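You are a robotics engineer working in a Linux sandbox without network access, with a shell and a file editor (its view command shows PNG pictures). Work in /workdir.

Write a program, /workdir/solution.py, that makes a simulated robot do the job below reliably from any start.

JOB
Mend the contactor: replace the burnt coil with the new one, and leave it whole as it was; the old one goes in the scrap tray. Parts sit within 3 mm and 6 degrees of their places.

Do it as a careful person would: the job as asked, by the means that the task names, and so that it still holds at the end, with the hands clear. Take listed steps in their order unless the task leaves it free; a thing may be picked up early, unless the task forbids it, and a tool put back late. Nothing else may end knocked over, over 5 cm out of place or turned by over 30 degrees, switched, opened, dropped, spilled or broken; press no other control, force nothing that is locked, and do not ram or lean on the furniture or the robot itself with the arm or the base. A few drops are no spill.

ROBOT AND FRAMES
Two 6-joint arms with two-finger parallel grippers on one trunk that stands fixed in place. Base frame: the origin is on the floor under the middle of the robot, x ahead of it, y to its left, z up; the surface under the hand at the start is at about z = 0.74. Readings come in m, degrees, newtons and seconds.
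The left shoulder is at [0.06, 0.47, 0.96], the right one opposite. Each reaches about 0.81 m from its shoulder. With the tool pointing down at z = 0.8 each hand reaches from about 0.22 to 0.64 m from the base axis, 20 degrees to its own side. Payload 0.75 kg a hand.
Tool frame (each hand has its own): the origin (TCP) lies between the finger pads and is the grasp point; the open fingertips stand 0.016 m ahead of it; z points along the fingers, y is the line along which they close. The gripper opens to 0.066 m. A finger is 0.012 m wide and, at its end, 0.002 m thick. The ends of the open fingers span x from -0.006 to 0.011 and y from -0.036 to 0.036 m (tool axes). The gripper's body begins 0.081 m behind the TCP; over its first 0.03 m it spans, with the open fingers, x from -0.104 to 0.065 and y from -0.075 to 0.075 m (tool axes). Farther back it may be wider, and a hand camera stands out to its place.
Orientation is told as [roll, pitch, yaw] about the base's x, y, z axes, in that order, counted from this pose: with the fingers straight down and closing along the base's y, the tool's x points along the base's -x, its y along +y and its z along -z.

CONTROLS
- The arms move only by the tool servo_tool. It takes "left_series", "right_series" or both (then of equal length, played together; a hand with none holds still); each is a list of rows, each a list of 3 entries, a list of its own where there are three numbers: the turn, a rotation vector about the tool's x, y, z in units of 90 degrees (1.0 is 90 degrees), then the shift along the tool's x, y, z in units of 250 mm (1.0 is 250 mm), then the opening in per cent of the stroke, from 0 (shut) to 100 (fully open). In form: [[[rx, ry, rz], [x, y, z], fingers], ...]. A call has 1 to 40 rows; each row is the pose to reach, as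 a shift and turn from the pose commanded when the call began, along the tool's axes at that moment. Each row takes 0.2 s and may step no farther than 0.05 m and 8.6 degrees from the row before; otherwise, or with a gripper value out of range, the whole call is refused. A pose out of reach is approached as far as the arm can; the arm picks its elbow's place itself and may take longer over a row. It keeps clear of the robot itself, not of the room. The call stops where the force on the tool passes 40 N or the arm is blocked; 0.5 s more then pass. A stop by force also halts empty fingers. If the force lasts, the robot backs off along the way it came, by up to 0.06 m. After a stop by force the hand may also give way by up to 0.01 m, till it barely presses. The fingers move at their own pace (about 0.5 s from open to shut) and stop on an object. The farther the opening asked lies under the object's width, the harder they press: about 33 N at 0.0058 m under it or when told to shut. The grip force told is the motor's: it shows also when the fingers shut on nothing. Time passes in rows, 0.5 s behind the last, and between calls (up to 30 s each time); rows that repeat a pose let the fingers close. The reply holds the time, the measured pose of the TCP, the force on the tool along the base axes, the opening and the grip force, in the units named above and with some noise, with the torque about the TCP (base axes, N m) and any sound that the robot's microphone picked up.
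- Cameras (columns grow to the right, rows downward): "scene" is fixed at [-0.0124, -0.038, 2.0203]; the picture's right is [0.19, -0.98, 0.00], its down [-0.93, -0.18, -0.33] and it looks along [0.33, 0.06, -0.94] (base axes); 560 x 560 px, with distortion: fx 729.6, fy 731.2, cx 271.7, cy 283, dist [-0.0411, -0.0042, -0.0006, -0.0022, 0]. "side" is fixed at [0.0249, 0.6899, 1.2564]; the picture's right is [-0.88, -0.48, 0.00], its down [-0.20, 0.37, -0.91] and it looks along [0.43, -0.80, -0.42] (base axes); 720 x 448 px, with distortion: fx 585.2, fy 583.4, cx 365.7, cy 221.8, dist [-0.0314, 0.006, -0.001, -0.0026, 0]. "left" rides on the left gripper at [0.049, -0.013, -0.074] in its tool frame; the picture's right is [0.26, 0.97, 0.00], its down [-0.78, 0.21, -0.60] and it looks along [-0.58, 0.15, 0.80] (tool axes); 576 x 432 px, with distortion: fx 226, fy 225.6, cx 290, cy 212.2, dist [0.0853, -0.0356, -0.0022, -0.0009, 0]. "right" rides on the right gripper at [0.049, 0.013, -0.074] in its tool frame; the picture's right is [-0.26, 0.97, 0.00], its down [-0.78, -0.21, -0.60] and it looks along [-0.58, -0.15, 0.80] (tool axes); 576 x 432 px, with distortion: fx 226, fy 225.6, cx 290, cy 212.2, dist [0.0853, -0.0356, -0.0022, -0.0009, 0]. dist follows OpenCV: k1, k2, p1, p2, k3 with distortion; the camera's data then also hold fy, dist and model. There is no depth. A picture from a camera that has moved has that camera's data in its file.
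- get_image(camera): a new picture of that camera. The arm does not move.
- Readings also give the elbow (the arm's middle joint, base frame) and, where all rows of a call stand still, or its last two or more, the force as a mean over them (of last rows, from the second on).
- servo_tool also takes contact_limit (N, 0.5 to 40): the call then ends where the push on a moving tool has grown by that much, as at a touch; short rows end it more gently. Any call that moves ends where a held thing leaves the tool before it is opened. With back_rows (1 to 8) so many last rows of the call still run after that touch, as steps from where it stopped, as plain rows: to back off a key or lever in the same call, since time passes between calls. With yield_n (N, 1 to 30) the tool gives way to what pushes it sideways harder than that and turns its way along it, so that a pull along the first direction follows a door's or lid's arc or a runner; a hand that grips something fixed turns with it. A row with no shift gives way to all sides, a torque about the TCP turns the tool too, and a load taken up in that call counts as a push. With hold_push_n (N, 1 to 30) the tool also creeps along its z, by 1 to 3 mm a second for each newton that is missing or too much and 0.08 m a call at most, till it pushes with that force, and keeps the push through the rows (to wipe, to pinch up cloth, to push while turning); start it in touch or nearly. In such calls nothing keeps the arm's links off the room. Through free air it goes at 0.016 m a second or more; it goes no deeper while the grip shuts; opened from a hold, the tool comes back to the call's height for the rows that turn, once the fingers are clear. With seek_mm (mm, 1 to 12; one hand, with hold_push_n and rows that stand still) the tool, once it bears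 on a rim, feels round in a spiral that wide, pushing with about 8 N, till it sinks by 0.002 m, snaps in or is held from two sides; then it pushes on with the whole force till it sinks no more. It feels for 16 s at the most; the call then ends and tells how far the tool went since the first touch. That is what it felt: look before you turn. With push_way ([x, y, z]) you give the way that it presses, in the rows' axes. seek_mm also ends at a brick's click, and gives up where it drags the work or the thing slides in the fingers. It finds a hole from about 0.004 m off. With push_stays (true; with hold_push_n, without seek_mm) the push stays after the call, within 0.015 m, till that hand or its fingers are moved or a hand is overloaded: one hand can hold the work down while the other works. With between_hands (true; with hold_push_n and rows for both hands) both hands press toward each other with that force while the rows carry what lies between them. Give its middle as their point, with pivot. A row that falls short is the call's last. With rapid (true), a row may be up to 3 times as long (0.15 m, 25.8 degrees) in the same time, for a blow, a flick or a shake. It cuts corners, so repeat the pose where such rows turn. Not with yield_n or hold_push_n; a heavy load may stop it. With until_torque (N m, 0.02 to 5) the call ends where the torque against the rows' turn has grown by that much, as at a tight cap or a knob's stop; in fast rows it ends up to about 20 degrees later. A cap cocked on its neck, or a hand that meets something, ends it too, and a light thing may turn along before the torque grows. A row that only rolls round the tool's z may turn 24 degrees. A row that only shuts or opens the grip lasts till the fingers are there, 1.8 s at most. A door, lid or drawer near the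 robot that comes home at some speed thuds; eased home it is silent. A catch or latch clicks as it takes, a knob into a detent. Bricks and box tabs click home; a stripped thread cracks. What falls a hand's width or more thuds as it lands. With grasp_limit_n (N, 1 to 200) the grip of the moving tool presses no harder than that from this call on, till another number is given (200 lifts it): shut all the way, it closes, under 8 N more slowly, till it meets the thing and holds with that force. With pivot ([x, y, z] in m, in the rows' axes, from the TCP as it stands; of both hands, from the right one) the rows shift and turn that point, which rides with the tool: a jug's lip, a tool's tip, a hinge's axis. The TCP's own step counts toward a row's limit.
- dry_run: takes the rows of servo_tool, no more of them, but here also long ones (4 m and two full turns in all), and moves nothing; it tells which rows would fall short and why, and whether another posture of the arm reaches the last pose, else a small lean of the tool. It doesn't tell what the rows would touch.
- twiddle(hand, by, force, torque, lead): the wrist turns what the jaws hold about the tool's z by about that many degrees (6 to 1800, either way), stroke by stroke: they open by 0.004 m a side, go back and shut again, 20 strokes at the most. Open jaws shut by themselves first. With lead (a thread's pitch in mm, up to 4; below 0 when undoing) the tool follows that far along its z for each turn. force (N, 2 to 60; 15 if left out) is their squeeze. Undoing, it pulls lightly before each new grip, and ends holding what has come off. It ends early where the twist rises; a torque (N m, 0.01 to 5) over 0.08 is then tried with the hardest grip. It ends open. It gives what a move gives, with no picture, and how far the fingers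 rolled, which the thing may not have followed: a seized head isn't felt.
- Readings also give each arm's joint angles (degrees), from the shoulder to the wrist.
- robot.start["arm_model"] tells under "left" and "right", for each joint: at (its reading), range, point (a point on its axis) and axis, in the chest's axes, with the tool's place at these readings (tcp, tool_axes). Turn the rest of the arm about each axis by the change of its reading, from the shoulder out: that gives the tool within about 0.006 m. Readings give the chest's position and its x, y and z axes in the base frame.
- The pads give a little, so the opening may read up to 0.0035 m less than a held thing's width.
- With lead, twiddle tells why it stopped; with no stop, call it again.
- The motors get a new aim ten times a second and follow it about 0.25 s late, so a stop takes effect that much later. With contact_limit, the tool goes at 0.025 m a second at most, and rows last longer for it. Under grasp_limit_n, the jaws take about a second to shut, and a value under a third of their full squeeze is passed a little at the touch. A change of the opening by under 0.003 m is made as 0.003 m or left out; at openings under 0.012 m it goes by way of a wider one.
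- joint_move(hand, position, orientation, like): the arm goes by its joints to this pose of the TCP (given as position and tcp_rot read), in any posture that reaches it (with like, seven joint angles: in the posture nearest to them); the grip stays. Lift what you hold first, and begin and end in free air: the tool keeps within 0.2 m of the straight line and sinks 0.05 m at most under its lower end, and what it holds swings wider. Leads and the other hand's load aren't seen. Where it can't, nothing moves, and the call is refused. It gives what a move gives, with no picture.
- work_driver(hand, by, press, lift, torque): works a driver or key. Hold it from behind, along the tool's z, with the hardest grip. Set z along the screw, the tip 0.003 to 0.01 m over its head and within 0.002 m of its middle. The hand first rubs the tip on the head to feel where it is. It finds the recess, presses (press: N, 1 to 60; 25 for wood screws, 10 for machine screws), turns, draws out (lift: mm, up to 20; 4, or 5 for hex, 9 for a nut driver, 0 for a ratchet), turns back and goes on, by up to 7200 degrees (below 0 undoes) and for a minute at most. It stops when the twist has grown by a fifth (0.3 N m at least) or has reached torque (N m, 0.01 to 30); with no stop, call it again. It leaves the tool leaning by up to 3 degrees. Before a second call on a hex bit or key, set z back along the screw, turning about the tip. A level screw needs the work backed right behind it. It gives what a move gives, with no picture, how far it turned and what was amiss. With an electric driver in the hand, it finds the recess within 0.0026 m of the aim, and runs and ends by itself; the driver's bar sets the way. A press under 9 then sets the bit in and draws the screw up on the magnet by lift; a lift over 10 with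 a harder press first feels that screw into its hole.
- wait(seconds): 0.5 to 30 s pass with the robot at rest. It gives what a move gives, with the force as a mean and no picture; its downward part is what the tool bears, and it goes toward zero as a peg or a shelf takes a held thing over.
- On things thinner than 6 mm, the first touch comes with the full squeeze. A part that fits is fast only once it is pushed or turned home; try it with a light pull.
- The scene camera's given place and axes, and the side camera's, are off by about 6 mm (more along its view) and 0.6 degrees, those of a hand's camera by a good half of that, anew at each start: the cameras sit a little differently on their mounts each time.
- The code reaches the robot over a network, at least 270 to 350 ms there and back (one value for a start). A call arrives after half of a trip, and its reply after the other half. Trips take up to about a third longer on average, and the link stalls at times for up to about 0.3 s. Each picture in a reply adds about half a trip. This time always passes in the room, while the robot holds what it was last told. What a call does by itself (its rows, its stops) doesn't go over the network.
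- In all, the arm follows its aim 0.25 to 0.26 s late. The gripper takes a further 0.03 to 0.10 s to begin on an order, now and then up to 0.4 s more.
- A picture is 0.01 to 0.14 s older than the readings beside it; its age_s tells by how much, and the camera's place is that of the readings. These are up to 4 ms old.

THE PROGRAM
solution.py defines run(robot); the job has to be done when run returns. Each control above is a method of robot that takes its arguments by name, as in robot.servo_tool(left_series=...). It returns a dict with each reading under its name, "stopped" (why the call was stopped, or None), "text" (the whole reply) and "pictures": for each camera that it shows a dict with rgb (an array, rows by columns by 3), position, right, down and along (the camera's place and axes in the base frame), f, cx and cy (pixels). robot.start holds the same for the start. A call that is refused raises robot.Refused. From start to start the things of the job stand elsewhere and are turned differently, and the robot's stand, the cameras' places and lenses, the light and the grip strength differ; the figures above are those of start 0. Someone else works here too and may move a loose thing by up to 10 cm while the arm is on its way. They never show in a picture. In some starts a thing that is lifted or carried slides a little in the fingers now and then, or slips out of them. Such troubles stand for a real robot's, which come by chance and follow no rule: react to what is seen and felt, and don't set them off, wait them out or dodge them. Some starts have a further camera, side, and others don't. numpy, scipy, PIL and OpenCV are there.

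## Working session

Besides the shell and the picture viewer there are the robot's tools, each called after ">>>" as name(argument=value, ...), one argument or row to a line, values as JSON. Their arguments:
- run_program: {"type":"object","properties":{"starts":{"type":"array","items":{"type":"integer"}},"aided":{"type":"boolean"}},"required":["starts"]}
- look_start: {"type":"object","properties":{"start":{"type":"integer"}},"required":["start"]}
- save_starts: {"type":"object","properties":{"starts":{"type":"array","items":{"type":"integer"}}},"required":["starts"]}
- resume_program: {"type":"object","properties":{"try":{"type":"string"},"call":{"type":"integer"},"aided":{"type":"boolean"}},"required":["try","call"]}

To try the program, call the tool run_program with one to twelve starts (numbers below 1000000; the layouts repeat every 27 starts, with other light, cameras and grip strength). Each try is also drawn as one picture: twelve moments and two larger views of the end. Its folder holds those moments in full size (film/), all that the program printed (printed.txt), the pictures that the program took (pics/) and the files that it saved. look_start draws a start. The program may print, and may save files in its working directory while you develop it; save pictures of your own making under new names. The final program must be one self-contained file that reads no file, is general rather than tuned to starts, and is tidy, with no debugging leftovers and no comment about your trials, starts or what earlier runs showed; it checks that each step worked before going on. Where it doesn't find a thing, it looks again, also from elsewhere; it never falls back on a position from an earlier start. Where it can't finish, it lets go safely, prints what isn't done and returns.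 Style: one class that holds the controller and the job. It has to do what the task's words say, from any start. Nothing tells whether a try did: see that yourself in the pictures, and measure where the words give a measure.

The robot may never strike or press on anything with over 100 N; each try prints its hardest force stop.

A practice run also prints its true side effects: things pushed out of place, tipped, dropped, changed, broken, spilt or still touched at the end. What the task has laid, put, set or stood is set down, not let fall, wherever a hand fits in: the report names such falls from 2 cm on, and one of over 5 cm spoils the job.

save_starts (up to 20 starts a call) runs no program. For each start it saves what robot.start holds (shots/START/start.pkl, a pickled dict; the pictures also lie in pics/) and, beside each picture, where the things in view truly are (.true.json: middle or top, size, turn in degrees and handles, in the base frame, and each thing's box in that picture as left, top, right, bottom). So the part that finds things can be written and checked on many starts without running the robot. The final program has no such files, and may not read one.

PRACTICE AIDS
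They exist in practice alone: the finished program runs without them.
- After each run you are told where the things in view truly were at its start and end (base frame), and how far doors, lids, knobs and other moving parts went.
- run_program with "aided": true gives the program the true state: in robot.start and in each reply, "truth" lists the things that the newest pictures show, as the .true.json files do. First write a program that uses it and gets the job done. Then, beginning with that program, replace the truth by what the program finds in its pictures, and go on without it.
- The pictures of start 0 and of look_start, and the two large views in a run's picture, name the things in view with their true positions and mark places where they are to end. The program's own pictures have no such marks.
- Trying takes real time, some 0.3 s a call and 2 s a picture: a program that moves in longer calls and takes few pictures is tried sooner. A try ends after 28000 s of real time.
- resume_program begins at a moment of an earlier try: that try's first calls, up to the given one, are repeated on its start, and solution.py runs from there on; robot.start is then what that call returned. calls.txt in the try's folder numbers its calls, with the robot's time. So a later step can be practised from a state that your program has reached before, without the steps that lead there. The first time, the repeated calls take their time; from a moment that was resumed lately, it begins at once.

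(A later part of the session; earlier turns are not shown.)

```bash
cd /workdir; ls; ls src dev; ls runs | tail -30; wc -l src/*.py; cat dev/build.sh
```

```text
__pycache__
core.py
dev
pics
runs
shots
solution.py
src
src_v009
src_v012
src_v016
src_v017
src_v020
src_v022
src_v023
src_v028
src_v033
src_v036
src_v042
start0
dev:
ba.py
base.pkl
base.py
build.sh
bundle.py
c1.py
c2.py
c3.py
c4.py
c5.py
c6.py
c7.py
c8.py
chaos.py
ctl0.py
ed.py
emb.py
f1.py
f2.py
fit0.py
fixed.txt
full.py
g1.py
geo.py
hook.py
ins.py
j0.py
j1.py
j2.py
j3.py
j4.py
j5.py
jfix.pkl
k1.py
k2.py
k3.py
k4.py
k5.py
k6.py
k7.py
lf.py
lk.py
lk2.py
lk3.py
log.sh
m1.py
m2.py
m3.py
m4.py
m5.py
m6.py
m7.py
maps.pkl
mont.py
moved.py
p1.py
p2.py
p3.py
p4.py
p5.py
p6.py
p7.py
pf.py
pol.py
poses006.pkl
q1.py
q2.py
q3.py
q4.py
q5.py
q6.py
q7.py
q8.py
rec.py
regress.py
replay.py
resume.py
s1.py
s2.py
sh.py
slips.py
snaps.py
so.pkl
so1.py
so2.py
so3.py
srch.py
t1.py
t10.py
t11.py
t13.py
t14.py
t15.py
t2.py
t20.py
t21.py
t22.py
t23.py
t24.py
t25.py
t3.py
t4.py
t5.py
t6.py
t7.py
t8.py
t9.py
tr1.py
u1.py
u2.py
u3.py
u4.py
u5.py
v1.py
v2.py
v3.py
v4.py
zoom.py

src:
a_geometry.py
b_vision.py
c_hand.py
d_job.py
040_start135
040_start136
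040_start137
041_start139
041_start140
041_start141
041_start142
041_start144
041_start145
041_start146
041_start147
041_start148
041_start149
041_start150
041_start151
042_start152
042_start153
042_start154
042_start155
042_start156
042_start157
042_start158
042_start159
042_start160
042_start161
042_start162
042_start163
043_start157
044_start160
045_start154
  179 src/a_geometry.py
  297 src/b_vision.py
  213 src/c_hand.py
  845 src/d_job.py
 1534 total
#!/bin/bash
cd /workdir; cat src/a_geometry.py src/b_vision.py src/c_hand.py src/d_job.py > core.py
if [ "$1" = final ]; then cp core.py solution.py; else cat core.py dev/hook.py | sed "s/^VERBOSE = 1/VERBOSE = ${1:-1}/" > solution.py; fi
python3 -m py_compile solution.py && wc -l core.py
```

```bash
cd /workdir; cat src/c_hand.py
```

```text
# ---------------------------------------------------------------- the hand (tool axes) and the arm

STROKE = 66 * MM
FINGERTIP = np.array([2.5, 0, 18]) * MM
# Lines of the outline of the finger at +y, as its camera sees it, counted from its gripping face.
FINGER_LINES = np.array([[(14.7, 18.6, -19.4), (6.9, 3.0, 18.3)], [(7.3, 0.2, 18.3), (-2.3, 0.1, 18.3)],
                         [(-2.3, 0.1, 18.3), (-25.4, 6.4, -49.4)]]) * MM
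FINGER_BLADE = np.array([(7.3, 0, 18.3), (7, 3, 18.3), (-2.3, 0, 18.3), (-28, 7, -58), (21, 31, -50),
                         (18, 5, -40), (-26, 8, -72), (16, 8, -68), (16, 35, -62)]) * MM
FINGER_KNUCKLE = np.array([(x, y, z) for x, z in ((14, -24), (24, -41), (28.5, -49), (27, -56), (10, -60))
                           for y in (4, 36)]) * MM
JOINT_SIGNS = dict(left=(-1, 1, 1, -1, 1, -1), right=(1, 1, 1, 1, 1, 1))
JOINT_ZEROS = (0, -78.69, -11.31, 0, 0, 0)
# How far each joint may stand from its reading, and the contactor from where it was first seen.
PLAY = np.append(np.array([1.0, 0.25, 0.35, 2.4, 1.75, 1.85]) * DEG, np.array([8, 8, 4]) * MM)


def both_fingers(points, opening):
    points = points + [0, opening / 2, 0]
    return points * [1, -1, 1], points


def finger_edges(view, opening, correction):
    """The fingers' outline as their camera should see it, dark against the mat."""
    counts = (24, 8, 36)
    line = np.vstack([np.linspace(a, b, n + 2)[1:-1] for (a, b), n in zip(FINGER_LINES, counts)])
    ways = np.repeat(FINGER_LINES[:, 1] - FINGER_LINES[:, 0], counts, 0)
    ways = np.vstack([ways * [-1, 1, -1], ways]) / np.tile(norm(ways), 2)[:, None]
    points = apply(correction, np.vstack(both_fingers(line, opening)))
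    tones = [np.tile(TONES[side], (len(ways), 1)) for side in ("dark", "mat")]
    return edges_at(view, points, ways @ correction[:3, :3].T, *tones)


def hand_points(opening, flare=0.4):
    """Points on the fingers, the gripper's body and the camera, to be kept off other things."""
    finger = [(x, y, 18 - back) for back in (0, 6, 12, 20, 30, 42, 56, 72)
              for x in (-4 - 0.34 * back, 2.5, 9 + 0.2 * back + 8 * (back > 50))
              for y in (0, 3 + flare * back)]
    palm = [(x, y, -81) for x in (-104, -70, -35, 0, 35, 65) for y in (-75, -38, 0, 38, 75)]
    palm += [(x, y, -111) for x in (-104, 65) for y in (-75, 75)]
    camera = [(x, y, z) for x, z in ((42, -62), (66, -72)) for y in (-28, 0, 28)]
    points = np.vstack([*both_fingers(np.array(finger), 0), palm, camera]) * MM
    travel = np.outer(np.repeat([-0.5, 0.5, 0], [len(finger), len(finger), len(palm + camera)]), [0, 1, 0])
    return points + np.multiply.outer(opening, travel)


def joints_for(arm, tool):
    """Azimuth, shoulder pitch, elbow bend, forearm roll, wrist pitch and tool roll for a pose."""
    upper, fore, hand = arm.lengths
    wrist = tool[..., :3, 3] - hand * tool[..., :3, 2] - arm.shoulder
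    azimuth = np.arctan2(wrist[..., 1], wrist[..., 0])
    bend = np.arccos(np.clip((norm(wrist) ** 2 - upper ** 2 - fore ** 2) / (2 * upper * fore), -1, 1))
    pitch = (-np.arctan2(wrist[..., 2], norm(wrist[..., :2]))
             - np.arctan2(fore * np.sin(bend), upper + fore * np.cos(bend)))
    rest = turn("y", -pitch - bend) @ turn("z", -azimuth) @ tool @ turn("y", -np.pi / 2)
    return np.stack([azimuth, pitch, bend, np.arctan2(rest[..., 1, 0], -rest[..., 2, 0]),
                     np.arccos(np.clip(rest[..., 0, 0], -1, 1)),
                     np.arctan2(rest[..., 0, 1], rest[..., 0, 2])], -1)


def tool_for(arm, joints):
    """The tool's pose, as the motors tell it, at these joint angles."""
    upper, fore, hand = (shift([length, 0, 0]) for length in arm.lengths)
    q = np.moveaxis(joints, -1, 0)
    return (shift(arm.shoulder) @ turn("z", q[0]) @ turn("y", q[1]) @ upper @ turn("y", q[2]) @ fore
            @ turn("x", q[3]) @ turn("y", q[4]) @ hand @ turn("x", q[5]) @ turn("y", np.pi / 2))


def rates(arm, joints, point=(0, 0, 0)):
    """How the tool turns, and how a point of it moves (rows), with each joint (columns)."""
    tools = tool_for(arm, joints + 1e-4 * np.eye(7, 6, -1)) @ shift(point)
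    return np.hstack([rotvec_of(tools[1:] @ inverse(tools[0])), (tools[1:] - tools[0])[:, :3, 3]]).T / 1e-4


def joints_read(arm, reading):
    """The joint angles of a reading, made finer by the tool's position."""
    told = (np.delete(reading[arm.side + "_joint angles"], 2) * JOINT_SIGNS[arm.side] + JOINT_ZEROS) * DEG
    gap = reading[arm.side + "_position"] - tool_for(arm, told)[:3, 3]
    return told + np.linalg.pinv(rates(arm, told)[3:]) @ gap


def joint_biases(arm):
    """How far the joints stand from their readings, by the tool's poses as the contactor told them."""
    effects, gaps, noise = [np.diag(1 / PLAY)], [np.zeros(len(PLAY))], np.repeat([0.3 * DEG, MM], 3)
    for angles, true in arm.bearings:
        read = tool_for(arm, angles)
        effects.append(np.hstack([rates(arm, angles), np.eye(6, 3, -3)]) / noise[:, None])
        gaps.append(np.append(rotvec_of(true @ inverse(read)), (true - read)[:3, 3]) / noise)
    return (np.linalg.pinv(np.vstack(effects)) @ np.hstack(gaps))[:6]


def line_between(start, end, stride):
    """Poses in a straight line after start, up to end."""
    twist, way = rotvec_of(end @ inverse(start)), end[:3, 3] - start[:3, 3]
    count = int(max(norm(way) / stride, norm(twist) / (4 * DEG))) + 1
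    part = np.arange(1, count + 1)[:, None] / count
    return shift(part * way) @ about(start[:3, 3], part * twist) @ start


# ---------------------------------------------------------------- the table, as a map of heights

CELL = 2 * MM
MAP_ORIGIN, MAP_SHAPE = np.array([0.0, -0.7]), (700, 500)
MAP_POINTS = np.dstack([*np.meshgrid(*(MAP_ORIGIN[i] + CELL * np.arange(MAP_SHAPE[1 - i]) for i in (0, 1))),
                        np.full(MAP_SHAPE, TABLE)])


def look_up(grid, points):
    cells = ((points[..., :2] - MAP_ORIGIN) / CELL).round().astype(int)
    return grid[np.clip(cells[..., 1], 0, MAP_SHAPE[0] - 1), np.clip(cells[..., 0], 0, MAP_SHAPE[1] - 1)]


def widened(grid, margin):
    return cv2.dilate(grid, disc(round(margin / CELL)))


def distance_from(mask):
    return cv2.distanceTransform((~mask).astype(np.uint8), cv2.DIST_L2, 5) * CELL


def hidden_heights(bare, eye, nearest):
    """How high things may stand where the eye sees no bare table.

    A wide thing may rise steeply behind its front edge, but not where the table shows past it.
    """
    ahead = MAP_POINTS[..., 0]
    front = np.maximum.accumulate(bare * np.maximum(ahead, nearest), 1)
    depth = cv2.dilate(cv2.erode((ahead - front) * (front > 0), np.ones((31, 1))), np.ones((71, 1)))
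    rise = np.minimum(1.5 * depth, 0.3)
    rays = MAP_POINTS + 0.85 * rise[..., None] * UP - eye
    rise[look_up(bare, eye + rays * (TABLE - eye[2]) / rays[..., 2:])] = 0
    return np.maximum(rise, np.minimum(2 * distance_from(bare), 15 * MM))


def heights_of(name, at):
    """A map of the table with only this thing on it."""
    grid = np.full(MAP_SHAPE, TABLE, np.float32)
    for box in sorted(apply(at, corners(BODIES[name].low, BODIES[name].high)), key=lambda b: b[:, 2].max()):
        fill_hull(grid, (box[:, :2] - MAP_ORIGIN) / CELL, float(box[:, 2].max()))
    return grid


def clearance(ground, tools, points):
    """How high above the ground the lowest of the points stays, for each pose of the tool."""
    placed = apply(tools, points)
    return (placed[..., 2] - look_up(ground, placed)).min(-1)


def rests_of(name):
    """Poses at the origin on each face (rows; upright first, then on either end) at many yaws."""
    tips = pose(np.array([(0, 0, 0), (1, 0, 0), (-1, 0, 0), (0, 1, 0), (0, -1, 0), (2, 0, 0)]) * np.pi / 2)
    tips = tips @ shift(-BODIES[name].middle)
    tips = raised(tips, -apply(tips, hull_of(name))[..., 2].min(1))
    return turn("z", np.arange(0, 360, 15) * DEG) @ tips[:, None]


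def perches_of(name, centre, scatter, ground, dice):
    """Random poses in which a part may lie round a pose, each tilted till it sits lowest."""
    shape, perches = BODIES[name], []
    tilts = pose(np.mgrid[-40:41:8, -40:41:8, :1].reshape(3, -1).T * DEG)
    for x, y, yaw, roll in dice.normal(size=(400, 4)) * scatter * (MM, MM, DEG, DEG):
        lying = turn("z", yaw) @ turn("y", round(roll * 2 / np.pi) * np.pi / 2) @ shift(-shape.middle)
        poses = centre @ shift([x, y, 0]) @ tilts @ lying
        gaps = clearance(ground, poses, shape.points[::3])
        perches.append(raised(poses[gaps.argmax()], -gaps.max()))
    return perches


def grasps_of(name, to_insert):
    """Tool poses in a part's frame: closing along any axis that fits, from all round that axis."""
    shape, grasps = BODIES[name], []
    for closing in (turn("z", np.pi / 2), np.eye(4), turn("x", np.pi / 2)):
        if 2 * shape.half @ np.abs(closing[:3, 1]) < STROKE - 8 * MM:
            tools = closing @ np.concatenate([turn("x", side) @ turn("y", np.arange(0, 360, 5) * DEG)
                                              for side in (0, np.pi)])
            pinch = shape.middle if abs(closing[2, 1]) > 0.5 else shape.pinch * UP
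            if name == "cover" and to_insert:  # held near one end, so that the camera sees past it
                tools = tools[tools[:, 2, 0] < 0.05]
                pinch = pinch + np.outer(np.sign(tools[:, 1, 0]), [0, 22 * MM, 0])
            grasps.append(shift(pinch) @ tools @ shift(-FINGERTIP))
    return np.concatenate(grasps)


def width_in(name, grasp):
    """How far apart the fingers stand when they hold a part in this grasp."""
    return 2 * np.abs(grasp[..., :3, 1]).round() @ BODIES[name].half


def way_out(at, grasp):
    """The steepest way along the faces by which a part is grasped, for each unit of height."""
    normal = at[:3, :3] @ grasp[:3, 1].round()
    return (UP - normal * normal[2]) / (1 - normal[2] ** 2)


def squared(name, grip):
    """A part's pose in the hand once the shut fingers have turned it flat and centred it."""
    grip = about(FINGERTIP, np.cross(grip[:3, :3] @ grip[1, :3].round(), [0, 1, 0])) @ grip
    return shift([0, -middle_of(name, grip)[1], 0]) @ grip


def nearest_like(name, at, other):
    """Of the poses in which a thing looks the same as in this one, that nearest to the other."""
    count = BODIES[name].symmetry
    likes = at @ turn("z", np.arange(count) * 2 * np.pi / count)
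    return likes[angle_between(other, likes).argmin()]


def misfit(name, at, goal):
    """Distance and angle between two poses of a part, like turns left aside."""
    distance = norm(middle_of(name, at) - middle_of(name, goal))
    return distance, angle_between(at, nearest_like(name, goal, at))
```

```bash
cd /workdir; cat src/d_job.py
```

```text
# ---------------------------------------------------------------- the job

STEPS = (("cover", "aside"), ("carrier", "aside"), ("armature", "aside"), ("burnt coil", "tray"),
         ("new coil", "seat"), ("armature", "seat"), ("carrier", "seat"), ("cover", "seat"))
FAIR_FIT, GOOD_FIT, SURE_FIT, FINE_FIT = 0.35, 0.45, 0.55, 0.75  # shares of a thing's edges seen
LEAST_SIZE = 130  # pixels of edge without which a thing sought from close by is not believed
SLACK = 11 * MM  # by which the fingers open wider than a part where there is little room
TOUCH = 13  # an upward force, in newtons, that the joints' friction does not explain
PATIENCE = 900  # seconds after which a step is not tried again
TRUNK_REACH, TRUNK_HEIGHT = 0.195, 0.11  # the hands keep off the robot by so much, ahead and above
SWEEP = [np.array([x, y, TABLE]) for y in (0.1, 0.25, -0.05, 0.4, -0.2) for x in (0.33, 0.48)]
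# A part at the end of the reach may be taken with the hand canted toward either finger.
CANTS = about(FINGERTIP, np.outer([0, -16, 16], [DEG, 0, 0])) @ shift(np.outer([0, -3, -3], MM * UP))
# A motor leads its joint by the friction, and by a sag that grows with the lever of the hand's
# weight (first row turning down, second row up). A joint at rest sticks, then slips by a least step.
FRICTION = np.array([0.13, 0.35, 0.39, 0.16, 0.22, 0.17]) * DEG
SAG = np.array([[0, 4.0, 0.8, 2.2, 3.6, 0], [0, 0.95, 0.8, 2.2, 3.6, 0]]) * DEG
SLIP = np.array([0.14, 0.2, 0.45, 0.2, 0.28, 0.25]) * DEG
JOINT_SETS = np.array(list(np.ndindex((2,) * 6)))[1:]
# Errors of the tool that count alike: about x, y, z and along x, y, z.
LEEWAY = np.array([0.9 * DEG, 0.9 * DEG, 0.6 * DEG, 0.5 * MM, 0.5 * MM, 1.8 * MM])


class Mender:
    """Drives both arms through the job. A step that goes wrong raises an error and is redone."""

    def __init__(self, robot):
        self.robot, self.reading = robot, robot.start
        self.arms = [self.new_arm(side) for side in ("left", "right")]
        self.things = {}  # the poses of the things that are not in a hand
        self.lost = {}  # where things were that went astray and have not been picked up since
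        self.latched, self.mishaps = True, 0  # mishaps counts those not yet cleared up
        self.mat = np.ones(MAP_SHAPE, bool)
        self.backdrop = np.full(MAP_SHAPE, TABLE + 0.1, np.float32)

    def new_arm(self, side):
        """An arm's measures and state.

        aim holds the motors' angles and trim what has been learnt about their leads. bias corrects
        the joints' readings, and skew and offset what is left of the tool's error. A fix is a pair
        of joint angles and the tool's pose as seen at them; bearings are the fixes by the contactor.
        mount is the camera's pose, and grip that of the held part, in the tool's axes.
        """
        start = self.robot.start
        model = start["arm_model"][side]
        chain = np.array([model["point"][1], model["point"][3], model["point"][5], model["tcp"]])
        arm = SimpleNamespace(
            side=side, lengths=norm(np.diff(chain, axis=0)),
            shoulder=start["chest position"] + chain[0] @ np.array(start["chest axes"]),
            trim=np.zeros((2, 6)), bias=np.zeros(6), skew=np.eye(4), offset=np.zeros(3),
            fixed_at=None, fixes=[], bearings=[], mount=None, mount_score=-1.0,
            parked=False, opening=STROKE, holds=None, grip=None)
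        arm.angles = joints_read(arm, start)
        arm.aim = self.resting_aim(arm)
        return arm

    # ------------------------------------------------------------ moving

    def width(self, arm):
        return self.reading[arm.side + "_grip_width"]

    def push(self, arm):
        """The upward force on the tool."""
        return self.reading[arm.side + "_wrist_force"][2]

    def tool(self, arm, angles=None):
        """The tool's true pose: that of the joints, corrected by what the camera last saw."""
        read = tool_for(arm, (arm.angles if angles is None else angles) + arm.bias)
        true = arm.skew @ read
        true[..., :3, 3] = read[..., :3, 3] + arm.offset
        return true

    def held(self, arm):
        """The pose of the held part."""
        return self.tool(arm) @ arm.grip

    def joints(self, arm, tools):
        """The joint angles at which the tool truly has these poses."""
        read = inverse(arm.skew) @ tools
        read[..., :3, 3] = tools[..., :3, 3] - arm.offset
        return joints_for(arm, read) - arm.bias

    def swung(self, arm, tool, rise):
        """The pose to which the shoulder alone brings the tool when it lifts it by that much."""
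        angles = self.joints(arm, tool)
        return self.tool(arm, angles + np.eye(6)[1] * rise / rates(arm, angles)[5, 1])

    def leads(self, arm, angles):
        """By how much each motor has to lead its joint to turn it down (first row) or up."""
        return np.outer([-1, 1], FRICTION) + SAG * rates(arm, angles)[5] + arm.trim

    def resting_aim(self, arm):
        return arm.angles + self.leads(arm, arm.angles).mean(0)

    def reckon_aim(self, arm):
        """After a mishap, take the motors' aim to be one at which free joints would rest as they do."""
        arm.aim = arm.angles + np.clip(arm.aim - arm.angles, *self.leads(arm, arm.angles))

    def command(self, arm, aims):
        """Send the motors through these joint angles, in rows that servo_tool accepts."""
        path = [arm.aim]
        for aim in aims:
            a, b = tool_for(arm, np.array([path[-1], aim]))
            rows = int(max(norm(b[:3, 3] - a[:3, 3]) / 0.04, angle_between(a, b) / (7 * DEG))) + 1
            path += list(np.linspace(path[-1], aim, rows + 1)[1:])
        for first in range(1, len(path), 40):
            aims = np.array(path[first:first + 40])
            rows = [[(rotvec_of(step) / (np.pi / 2)).tolist(), (step[:3, 3] / 0.25).tolist(),
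                     float(100 * arm.opening / STROKE)]
                    for step in inverse(tool_for(arm, arm.aim)) @ tool_for(arm, aims)]
            self.reading = self.robot.servo_tool(**{arm.side + "_series": rows})
            arm.angles, arm.aim, arm.parked = joints_read(arm, self.reading), aims[-1], False
            self.check_move(arm)

    def check_move(self, arm):
        """Listen for the cover's latch, and raise an error if the move stopped or lost its load."""
        self.latched |= "snap" in self.reading.get("heard", "")
        trouble = self.reading["stopped"]
        if trouble:
            arm.trim[:] = 0
            arm.aim = self.resting_aim(arm)
        elif "out of reach" in self.reading["text"]:
            trouble = "a pose is out of reach"
            self.reckon_aim(arm)
        if arm.holds and self.width(arm) < width_in(arm.holds, inverse(arm.grip)) - 8 * MM:
            name, arm.holds = arm.holds, None
            self.things[name] = self.held(arm)
            self.lose(name, "left the fingers")
        if trouble:
            raise RuntimeError(trouble)

    def follow(self, arm, path, free=True):
        """Move through joint angles with each motor leading, and learn from where the joints stop."""
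        there, since, way, aims = arm.angles, arm.angles, np.zeros(6), [arm.aim]
        for angles in path:
            turning = np.sign(angles - there) * (np.abs(angles - there) > SLIP / 3)
            since = np.where(turning * (turning != way), there, since)
            way, there = np.where(turning, turning, way), np.where(turning, angles, there)
            down, up = self.leads(arm, angles)
            aims.append(np.where(turning, angles + np.where(turning > 0, up, down), aims[-1]))
        self.command(arm, aims[1:])
        asked, short = np.abs(there - since), there - arm.angles
        telling = (asked > 0.9 * SLIP) & (free | (short * way < 0.4 * asked))
        sides = np.array([way < 0, way > 0]) | (asked > 5 * DEG)
        arm.trim += 0.45 * np.clip(short, -DEG, DEG) * telling * sides
        drift = arm.trim.mean(0) - np.clip(arm.trim.mean(0), -0.6 * DEG, 0.6 * DEG)
        arm.aim, arm.trim = arm.aim - drift, np.clip(arm.trim - drift, -1.2 * DEG, 1.2 * DEG)

    def glide(self, arm, goal, stride=10 * MM, free=True):
        """Move the tool in a straight line; free tells that nothing should be in its way."""
        self.follow(arm, self.joints(arm, line_between(self.tool(arm), goal, stride)), free)

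    def errors(self, arm, goal):
        """What each joint does at the fingertips or the held part, and what is wanted, in leeways."""
        point = arm.grip[:3, 3] if arm.holds else FINGERTIP
        effects = rates(arm, arm.angles, point) / LEEWAY[:, None]
        return effects, effects @ (self.joints(arm, goal) - arm.angles)

    def nudge(self, arm, goal, free=True):
        """Make a short move with only those joints that are worth unsticking."""
        effects, wanted = self.errors(arm, goal)
        steps = np.linalg.pinv(effects * JOINT_SETS[:, None]) @ wanted
        steps = JOINT_SETS * np.sign(steps) * np.maximum(np.abs(steps), SLIP)
        reversing = steps * (arm.aim - self.resting_aim(arm)) < 0
        scatter = JOINT_SETS * SLIP * norm(effects.T) * np.where(reversing, 0.7, 0.5)
        best = np.argmin(np.hypot(norm(steps @ effects.T - wanted), norm(scatter)))
        self.follow(arm, [arm.angles + steps[best]], free)

    def settle(self, arm, goal, leeways, tries=5):
        """Bring the tool within so many leeways of the goal; True if something bears it up."""
        if np.abs(self.errors(arm, goal)[1]).max() > 8:
            self.glide(arm, goal)
        for _ in range(tries):
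            if self.push(arm) < TOUCH and np.abs(self.errors(arm, goal)[1]).max() > leeways:
                self.nudge(arm, goal)
        return self.push(arm) > TOUCH

    def descend(self, arm, goal, stride, way=UP):
        """Go down to the goal in short steps; True if something bears the tool up."""
        height = self.tool(arm)[2, 3] - goal[2, 3]
        for level in np.linspace(height, 0, int(max(height, 0) / stride) + 2)[1:]:
            self.nudge(arm, raised(goal, level, way), free=False)
            before, height = height, self.tool(arm)[2, 3] - goal[2, 3]
            push, stalled = self.push(arm), before - height < 0.4 * stride
            if push > TOUCH or stalled and height - level > (4 if push > 10.5 else 6) * MM:
                return True
        return False

    def relax(self, arm):
        """Stop pressing: aim each joint where it stands."""
        self.command(arm, [self.resting_aim(arm)])

    def set_fingers(self, arm, opening):
        arm.opening = min(opening, STROKE)
        self.command(arm, [arm.aim] * 2)

    def ground(self, margin, without=None):
        """Heights of everything on the table, each thing widened by the margin."""
        heights = [heights_of(name, at) for name, at in self.things.items() if name != without]
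        return widened(np.max(heights + [self.backdrop], 0), margin)

    def adopt_fix(self, arm, angles, true):
        """Correct the tool's pose so that it is the true one at these joint angles."""
        read, arm.fixed_at = tool_for(arm, angles + arm.bias), angles
        arm.skew, arm.offset = pose(rotvec_of(true @ inverse(read))), (true - read)[:3, 3]

    def recall_fix(self, arm, goal):
        """Correct the tool's pose as the camera did in the posture most like the goal's."""
        if arm.fixes:
            there, last = self.joints(arm, goal), (arm.fixed_at, self.tool(arm, arm.fixed_at))
            self.adopt_fix(arm, *min(arm.fixes + [last], key=lambda fix: np.abs(fix[0] - there).sum()))

    def travel(self, arm, goal):
        """Go to the goal, or as low over it as is safe, rising no more than the ground demands."""
        self.recall_fix(arm, goal)
        start, points = self.tool(arm), hand_points(self.width(arm))
        margin = 18 * MM if arm.fixed_at is not None else 35 * MM
        if arm.holds:
            points, margin = np.vstack([points, apply(arm.grip, BODIES[arm.holds].points[::3])]), 14 * MM
        first, last = self.joints(arm, np.array([start, goal]))
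        count = int(max(norm((goal - start)[:3, 3]) / 0.025, np.abs(last - first).max() / (6 * DEG)))
        part = np.linspace(0, 1, count + 2)[:, None]
        tools = self.tool(arm, first + part * (last - first))
        lift = margin - clearance(self.ground(14 * MM), tools, points)
        apart = 0.025 * np.maximum(np.abs(part - part.T) * (count + 1) - 1.5, 0)
        dip = min(count, 6) * 2.5 * MM  # in fast moves the joints trail unevenly
        heights = (tools[:, 2, 3] + lift + dip - 0.7 * apart).max(1)  # ramps lead up to each obstacle
        heights = np.minimum(np.maximum.accumulate(heights), np.maximum.accumulate(heights[::-1])[::-1])
        tools = raised(tools, np.maximum(heights - tools[:, 2, 3], 0))
        self.follow(arm, self.joints(arm, np.concatenate([
            line_between(start, tools[0], 12 * MM), tools[1:],
            line_between(tools[-1], raised(goal, max(lift[-1], 0)), 15 * MM)])))

    def park(self, arm):
        if not arm.parked:
            self.travel(arm, shift([*arm.shoulder[:2] + [0.27, 0], TABLE + 0.24]) @ turn("y", np.pi))
            arm.parked = True

    def make_way(self, arm):
        """Park the other arm."""
        self.park(self.arms[arm is self.arms[0]])

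    # ------------------------------------------------------------ looking

    def picture(self, camera):
        return self.robot.get_image(camera=camera)["pictures"][camera]

    def calibrate(self, arm, picture):
        """Find where the camera sits on the hand from the outline of the open fingers."""
        view = view_of(picture)
        view.camera = inverse(tool_for(arm, arm.angles)) @ view.camera
        found = best_match(view, [lambda change: finger_edges(view, self.width(arm), change)],
                           spread(view.camera, (0.3, 0.3, 0.3), (2, 2, 4.5)), 24)
        if found and found.score > arm.mount_score:
            arm.mount, arm.mount_score = inverse(found.correction) @ view.camera, found.score

    def hand_view(self, arm):
        """A new view from the hand's camera, with the fingers masked out."""
        picture = self.picture(arm.side)
        if arm.mount_score < 0.95 and self.width(arm) > 60 * MM:
            self.calibrate(arm, picture)
        tool = self.tool(arm)
        view = view_of(picture, tool @ arm.mount)
        for shape in (FINGER_BLADE, FINGER_KNUCKLE):
            for finger in both_fingers(shape, self.width(arm)):
                fill_hull(view.free, project(view, apply(tool, finger)), 0)
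        view.free = cv2.erode(view.free, np.ones((7, 7), np.uint8))
        return view

    def scene_view(self):
        self.withdraw()
        return view_of(self.picture("scene"))

    def doubt(self, arm):
        """How unsure the tool's pose is; that grows with the way gone since the camera fixed it."""
        tilt, place = 3.0, 11.0
        if arm.fixed_at is not None:
            gone = np.abs(arm.angles - arm.fixed_at).sum() / DEG
< truncated lines 279-549 >
        return self.seat_of(name)[None], np.zeros(1)

    def efforts(self, arm, name, places, grasps):
        """The cost of each grasp (columns) on the part at each place (rows); infinite if it fails."""
        if len(places) > 250:
            return np.vstack([self.efforts(arm, name, half, grasps) for half in np.array_split(places, 2)])
        tools = places[:, None] @ grasps
        span = norm(tools[..., :3, 3] - arm.offset - arm.lengths[2] * tools[..., :3, 2] - arm.shoulder)
        lean = np.arccos(np.clip(-tools[..., 2, 2], -1, 1))
        able = (span < 0.57) & (span > 0.27) & (lean < 56 * DEG) & (np.abs(tools[..., 2, 1]) < 0.4)
        costs, tools, span, lean = np.full(able.shape, np.inf), tools[able], span[able], lean[able]
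        if able.any():
            _, shoulder, _, _, wrist, roll = self.joints(arm, tools).T / DEG
            limited = (shoulder > -13) | (wrist > 116) | (wrist < 20) | (np.abs(roll) > 160)
            snug = (width_in(name, grasps) + SLACK)[np.nonzero(able)[1]]
            blocked, grazing, cramped, tight = (
                clearance(self.ground(margin * MM, name), tools, hand_points(*fingers)) < 0.5 * MM
                for margin, *fingers in ((0, snug, 0), (0, snug), (6, snug), (14, STROKE)))
            stretch = np.maximum(span - 0.51, 0) / 0.025
            strain = (lean / (25 * DEG)) ** 2 + stretch ** 3 + (roll / 180) ** 2
            costs[able] = np.where(limited | blocked, np.inf, strain + 30 * grazing + 3 * cramped + tight)
        return costs

    def refuge(self, arm):
        """A pose on the mat for the held part, upright if may be, and not where it just went wrong."""
        self.mat &= norm((MAP_POINTS - self.held(arm)[:3, 3])[..., :2]) > 10 * MM
        for fall in (6 * MM, 15 * MM):  # the fingertips may meet the mat before the part does
            for rests in rests_of(arm.holds):
                spots, costs = self.free_spots(arm.holds, rests)
                costs += self.efforts(arm, arm.holds, raised(spots, fall), inverse(arm.grip)[None])[:, 0]
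                if np.isfinite(costs).any():
                    return spots[costs.argmin()]
        raise RuntimeError(f"there is no room to set down the {arm.holds}")

    def plan(self, name, where):
        """The next move of a part toward its place: the arm, the grasp, the goal and its kind.

        Where no one grasp serves well at both ends, the part stops on the mat and is taken anew. A
        fallen part may have to stand on end before that, and even first be turned as it lies.
        """
        def efforts(places, grasps):
            return np.array([self.efforts(arm, name, places, grasps) for arm in self.arms])

        start, grasps, rests = self.things[name][None], grasps_of(name, where == "seat"), rests_of(name)
        grasps = grasps[np.minimum((start @ grasps)[:, 2, 2], grasps[:, 2, 2]) < -0.5]
        takes = grasps @ CANTS[:, None]
        picks = np.array([efforts(start, some) + cost for some, cost in zip(takes, (0, 15, 15))])
        cants, picks = picks.argmin(0), picks.min(0)
        ends, end_costs = self.goals(name, where)
        drops = efforts(ends, grasps) + end_costs[:, None]
        if where == "seat":
            drops += 12 * (grasps[:, 2, 2] > -np.cos(32 * DEG))
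        costs = picks + drops
        for stands, bearable in ((rests[0], 7), (rests[1:3], np.inf), (rests[3:], np.inf)):
            if costs.min(initial=np.inf) < bearable:
                break
            spots, spot_costs = self.free_spots(name, stands)
            keep = np.argsort(spot_costs + 20 * np.abs(spots[:, 1, 3]))[:1500]
            stops = efforts(spots[keep], grasps)
            onward = (stops + drops.min(1, initial=np.inf)[:, None]).min((0, 2)) + spot_costs[keep] + 3
            drops = stops + onward[:, None]
            if (picks + drops).min(initial=np.inf) < costs.min(initial=np.inf):
                costs, ends, where = picks + drops, spots[keep], "aside"
        if not np.isfinite(costs).any():
            self.lose(name, "can't be taken as it lies")
        side, end, grasp = np.unravel_index(costs.argmin(), costs.shape)
        return self.arms[side], takes[cants[side, 0, grasp], grasp], ends[end], where

    # ------------------------------------------------------------ handling

    def approach(self, arm, name, grasp):
        """Bring the open fingers just over a part, looking at it on the way."""
        planned = self.things[name]
        self.travel(arm, raised(planned @ grasp @ shift(-30 * MM * UP), 30 * MM))
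        for look in range(4):
            self.see(arm, name)
            distance, angle = misfit(name, self.things[name], planned)
            if distance > 20 * MM or angle > 12 * DEG:
                raise RuntimeError(f"the {name} does not lie as was thought")
            at = self.things[name]
            goal, way = at @ grasp, way_out(at, grasp)
            gap = (self.tool(arm) - goal)[:3, 3]
            if look and norm(gap - gap[2] * way) < 4 * MM:
                break
            depth = apply(at, hull_of(name))[:, 2].max() - apply(goal, hand_points(STROKE))[:, 2].min()
            self.settle(arm, raised(goal, depth + 7 * MM, way), 3)

    def feel_for_mat(self, arm, name, goal):
        """Fix the tool's height by touch, beside a part too slim to show how far away it is."""
        if self.descend(arm, raised(goal, -25 * MM), 5 * MM):
            self.relax(arm)
            height = clearance(self.ground(0, name), self.tool(arm), hand_points(self.width(arm)))
            arm.offset = arm.offset - min(height, 8 * MM) * UP
        self.glide(arm, raised(goal, 4 * MM))

    def pick(self, arm, name, grasp):
        """Take hold of a part, and check by the fingers' width that it is held."""
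        self.approach(arm, name, grasp)
        goal, way = self.things[name] @ grasp, way_out(self.things[name], grasp)
        if clearance(self.ground(14 * MM, name), goal, hand_points(STROKE)) < 0:
            self.set_fingers(arm, width_in(name, grasp) + SLACK)
        if name == "armature" and name in self.lost and not self.is_over_base(name, self.things[name]):
            self.feel_for_mat(arm, name, goal)
        if self.descend(arm, raised(goal, 1.5 * MM, way), 6 * MM, way) or self.settle(arm, goal, 1.5, 4):
            height = (self.tool(arm) - goal)[2, 3]
            if height > 6 * MM:
                self.lose(name, "does not let the fingers down beside it")
            self.relax(arm)
            self.glide(arm, raised(goal, height + 2 * MM, way))
        self.set_fingers(arm, 0)
        if abs(self.width(arm) - width_in(name, grasp) + 0.7 * MM) > 2.5 * MM:
            self.lose(name, "is not between the fingers")
        arm.holds, arm.grip = name, squared(name, inverse(self.tool(arm)) @ self.things.pop(name))
        self.lost.pop(name, None)
        self.latched &= name != "cover"

    def release(self, arm):
        """Let go of a part that rests on something, and rise to where the camera sees it."""
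        self.relax(arm)
        self.things[arm.holds], arm.holds = self.held(arm), None
        self.set_fingers(arm, self.width(arm) + SLACK)
        self.glide(arm, raised(self.tool(arm), 38 * MM))
        self.set_fingers(arm, STROKE)

    def set_down(self, arm, goal, in_tray=False):
        """Lower the held part until the mat or the tray bears it, let go and look at it."""
        name = arm.holds
        self.travel(arm, goal @ inverse(arm.grip))
        view = self.hand_view(arm)
        self.see_grip(arm, view)
        if in_tray:
            before = self.things["tray"]
            self.see_loose(arm, view, "tray")
            goal = self.things["tray"] @ inverse(before) @ goal
        tool = goal @ inverse(arm.grip)
        self.settle(arm, raised(tool, 8 * MM), 4)
        if not self.descend(arm, raised(tool, -24 * MM), 4 * MM):
            raise RuntimeError(f"nothing bears the {name}")
        self.release(arm)
        arm.offset = arm.offset + (middle_of(name, goal) - middle_of(name, self.things[name])) * UP
        self.things[name] = goal
        self.see_loose(arm, self.hand_view(arm), name)

    def abandon(self, arm):
        """Lay the held part on whatever is beneath it."""
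        name, tool = arm.holds, self.tool(arm)
        self.descend(arm, raised(tool, TABLE - 20 * MM - tool[2, 3]), 6 * MM)
        self.release(arm)
        self.lose(name, "had to be let go")

    def line_up(self, arm, seat):
        """Look and correct until the shoulder alone lowers the held part into its guides."""
        name, shape = arm.holds, BODIES[arm.holds]
        foot, rim = hull_of(name)[::2], raised(seat, shape.rim - shape.seat)
        for look in range(5):
            view = self.hand_view(arm)
            if not self.see_grip(arm, view, 0.1 if name == "armature" else 0):
                raise RuntimeError(f"the {name} can't be made out in the hand")
            self.see_base(arm, view)
            gap = (self.held(arm) - rim)[2, 3]
            miss = apply(inverse(rim) @ self.swung(arm, self.tool(arm), -gap) @ arm.grip, foot) - foot
            aligned = np.abs(miss[:, :2]).max() < (0.6 + 0.25 * look) * MM and np.ptp(miss[:, 2]) < 3 * MM
            if aligned and gap < 9 * MM:
                break
            over = self.swung(arm, rim @ inverse(arm.grip), gap if 3 * MM < gap < 7 * MM else 5 * MM)
            self.settle(arm, over, 1.2 if gap < 10 * MM else 2, tries=4)
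        entered = self.swung(arm, self.tool(arm), (rim - self.held(arm))[2, 3] - 4 * MM)
        self.follow(arm, [self.joints(arm, entered)], free=False)

    def sink(self, arm, seat):
        """Lower the held part, circling under light pressure where it lands on a rim; True if home."""
        shape, tool = BODIES[arm.holds], seat @ inverse(arm.grip)
        circle = turn("z", np.arange(12) * np.pi / 6)[:, :3, 0]
        height = (self.tool(arm) - tool)[2, 3]
        landed = height > shape.rim - shape.seat - 2.5 * MM
        for radius, leeway in np.array([(1.5, 3), (1.8, 4), (2.4, 4), (2.7, 4)]) * MM:
            if landed:
                self.relax(arm)
                ring = shift(radius * circle) @ raised(tool, height - 4.5 * MM)
                self.follow(arm, self.joints(arm, ring), free=False)
            self.descend(arm, raised(tool, -8 * MM), 4.5 * MM)
            height = (self.tool(arm) - tool)[2, 3]
            landed = height > leeway
            if not landed:
                return True
        return False

    def insert(self, arm, seat):
        """Put the held part into its seat, let go and look at it."""
        name, shape = arm.holds, BODIES[arm.holds]
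        self.glide(arm, raised(self.tool(arm), 20 * MM))
        self.see_grip(arm, self.hand_view(arm))
        self.travel(arm, seat @ inverse(arm.grip))
        for _ in range(3):
            self.line_up(arm, seat)
            if self.sink(arm, seat):
                self.release(arm)
                self.see_seated(arm, name)
                return
            self.relax(arm)
            self.glide(arm, raised(seat @ inverse(arm.grip), shape.rim - shape.seat + 12 * MM), 6 * MM)
        raise RuntimeError(f"the {name} does not go in")

    def press_home(self, arm):
        """Push on the middle of the cover with shut fingers until it is heard to snap in."""
        over = self.tool(arm)
        top = apply(self.things["cover"], 2 * BODIES["cover"].middle[None])
        touching = shift((top - apply(over, FINGERTIP[None]))[0]) @ over
        self.set_fingers(arm, 0)
        self.settle(arm, raised(touching, 7 * MM), 4)
        for depth in np.arange(3, 46, 3) * MM:
            if not self.latched and self.push(arm) < 31:
                strayed = (self.tool(arm) - touching)[:3, 3] * (1 - UP)
                self.glide(arm, shift(-depth * UP - strayed) @ touching, 4 * MM, free=False)
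        self.relax(arm)
        self.glide(arm, over)
        self.set_fingers(arm, STROKE)
        if not self.latched:
            raise RuntimeError("the cover does not snap in")

    # ------------------------------------------------------------ the whole

    def advance(self, name, where):
        """Make the next move that takes a part toward its place; True once it is seen to be there."""
        for thing in (name, "tray") if where == "tray" else (name,):
            if thing not in self.things:
                self.find(thing)
        if self.is_at(name, where):
            return True
        arm, grasp, goal, where = self.plan(name, where)
        self.make_way(arm)
        self.pick(arm, name, grasp)
        if where == "seat":
            self.insert(arm, goal)
            if name == "cover" and self.is_seated(name):
                self.press_home(arm)
        else:
            self.set_down(arm, goal, in_tray=where == "tray")
        return False

    def recover(self):
        """Get the hands empty and clear after a step that went wrong."""
        for arm in self.arms:
            if arm.parked:
                continue
            self.relax(arm)
            if not arm.holds:
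                self.set_fingers(arm, self.width(arm) + SLACK)
            if self.tool(arm)[2, 3] < TABLE + 0.12:
                self.glide(arm, raised(self.tool(arm), 30 * MM))
            self.reckon_aim(arm)
            if arm.holds and self.mishaps > 4:
                self.abandon(arm)
            elif arm.holds:
                with suppress(RuntimeError):
                    self.see_grip(arm, self.hand_view(arm))
                self.set_down(arm, self.refuge(arm))
            self.set_fingers(arm, STROKE)
        self.mishaps = 0

    def withdraw(self):
        for arm in self.arms:
            self.park(arm)
        return True

    def persist(self, step, *arguments):
        """Repeat a step until it reports success, clearing up after each mishap; False if in vain."""
        deadline = self.reading["time"] + PATIENCE
        for _ in range(12):
            try:
                if self.mishaps:
                    self.recover()
                if self.reading["time"] > deadline:
                    break
                if step(*arguments):
                    return True
            except Exception as trouble:  # whatever it is, the hands must end empty and clear
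                print(f"Trouble: {trouble}.")
                self.mishaps += 1
        return False

    def mend(self):
        """Take the steps in turn; a part that is out of the contactor does not hold up the rest."""
        undone = list(STEPS)
        for name, where in STEPS if self.persist(self.survey) else ():
            if self.persist(self.advance, name, where):
                undone.remove((name, where))
            elif where == "seat" or self.is_over_base(name, {**self.lost, **self.others()}[name]):
                break
        self.persist(self.withdraw)
        if undone:
            print("Not done:", ", ".join(f"{name} to {where}" for name, where in undone))


def run(robot):
    Mender(robot).mend()
```

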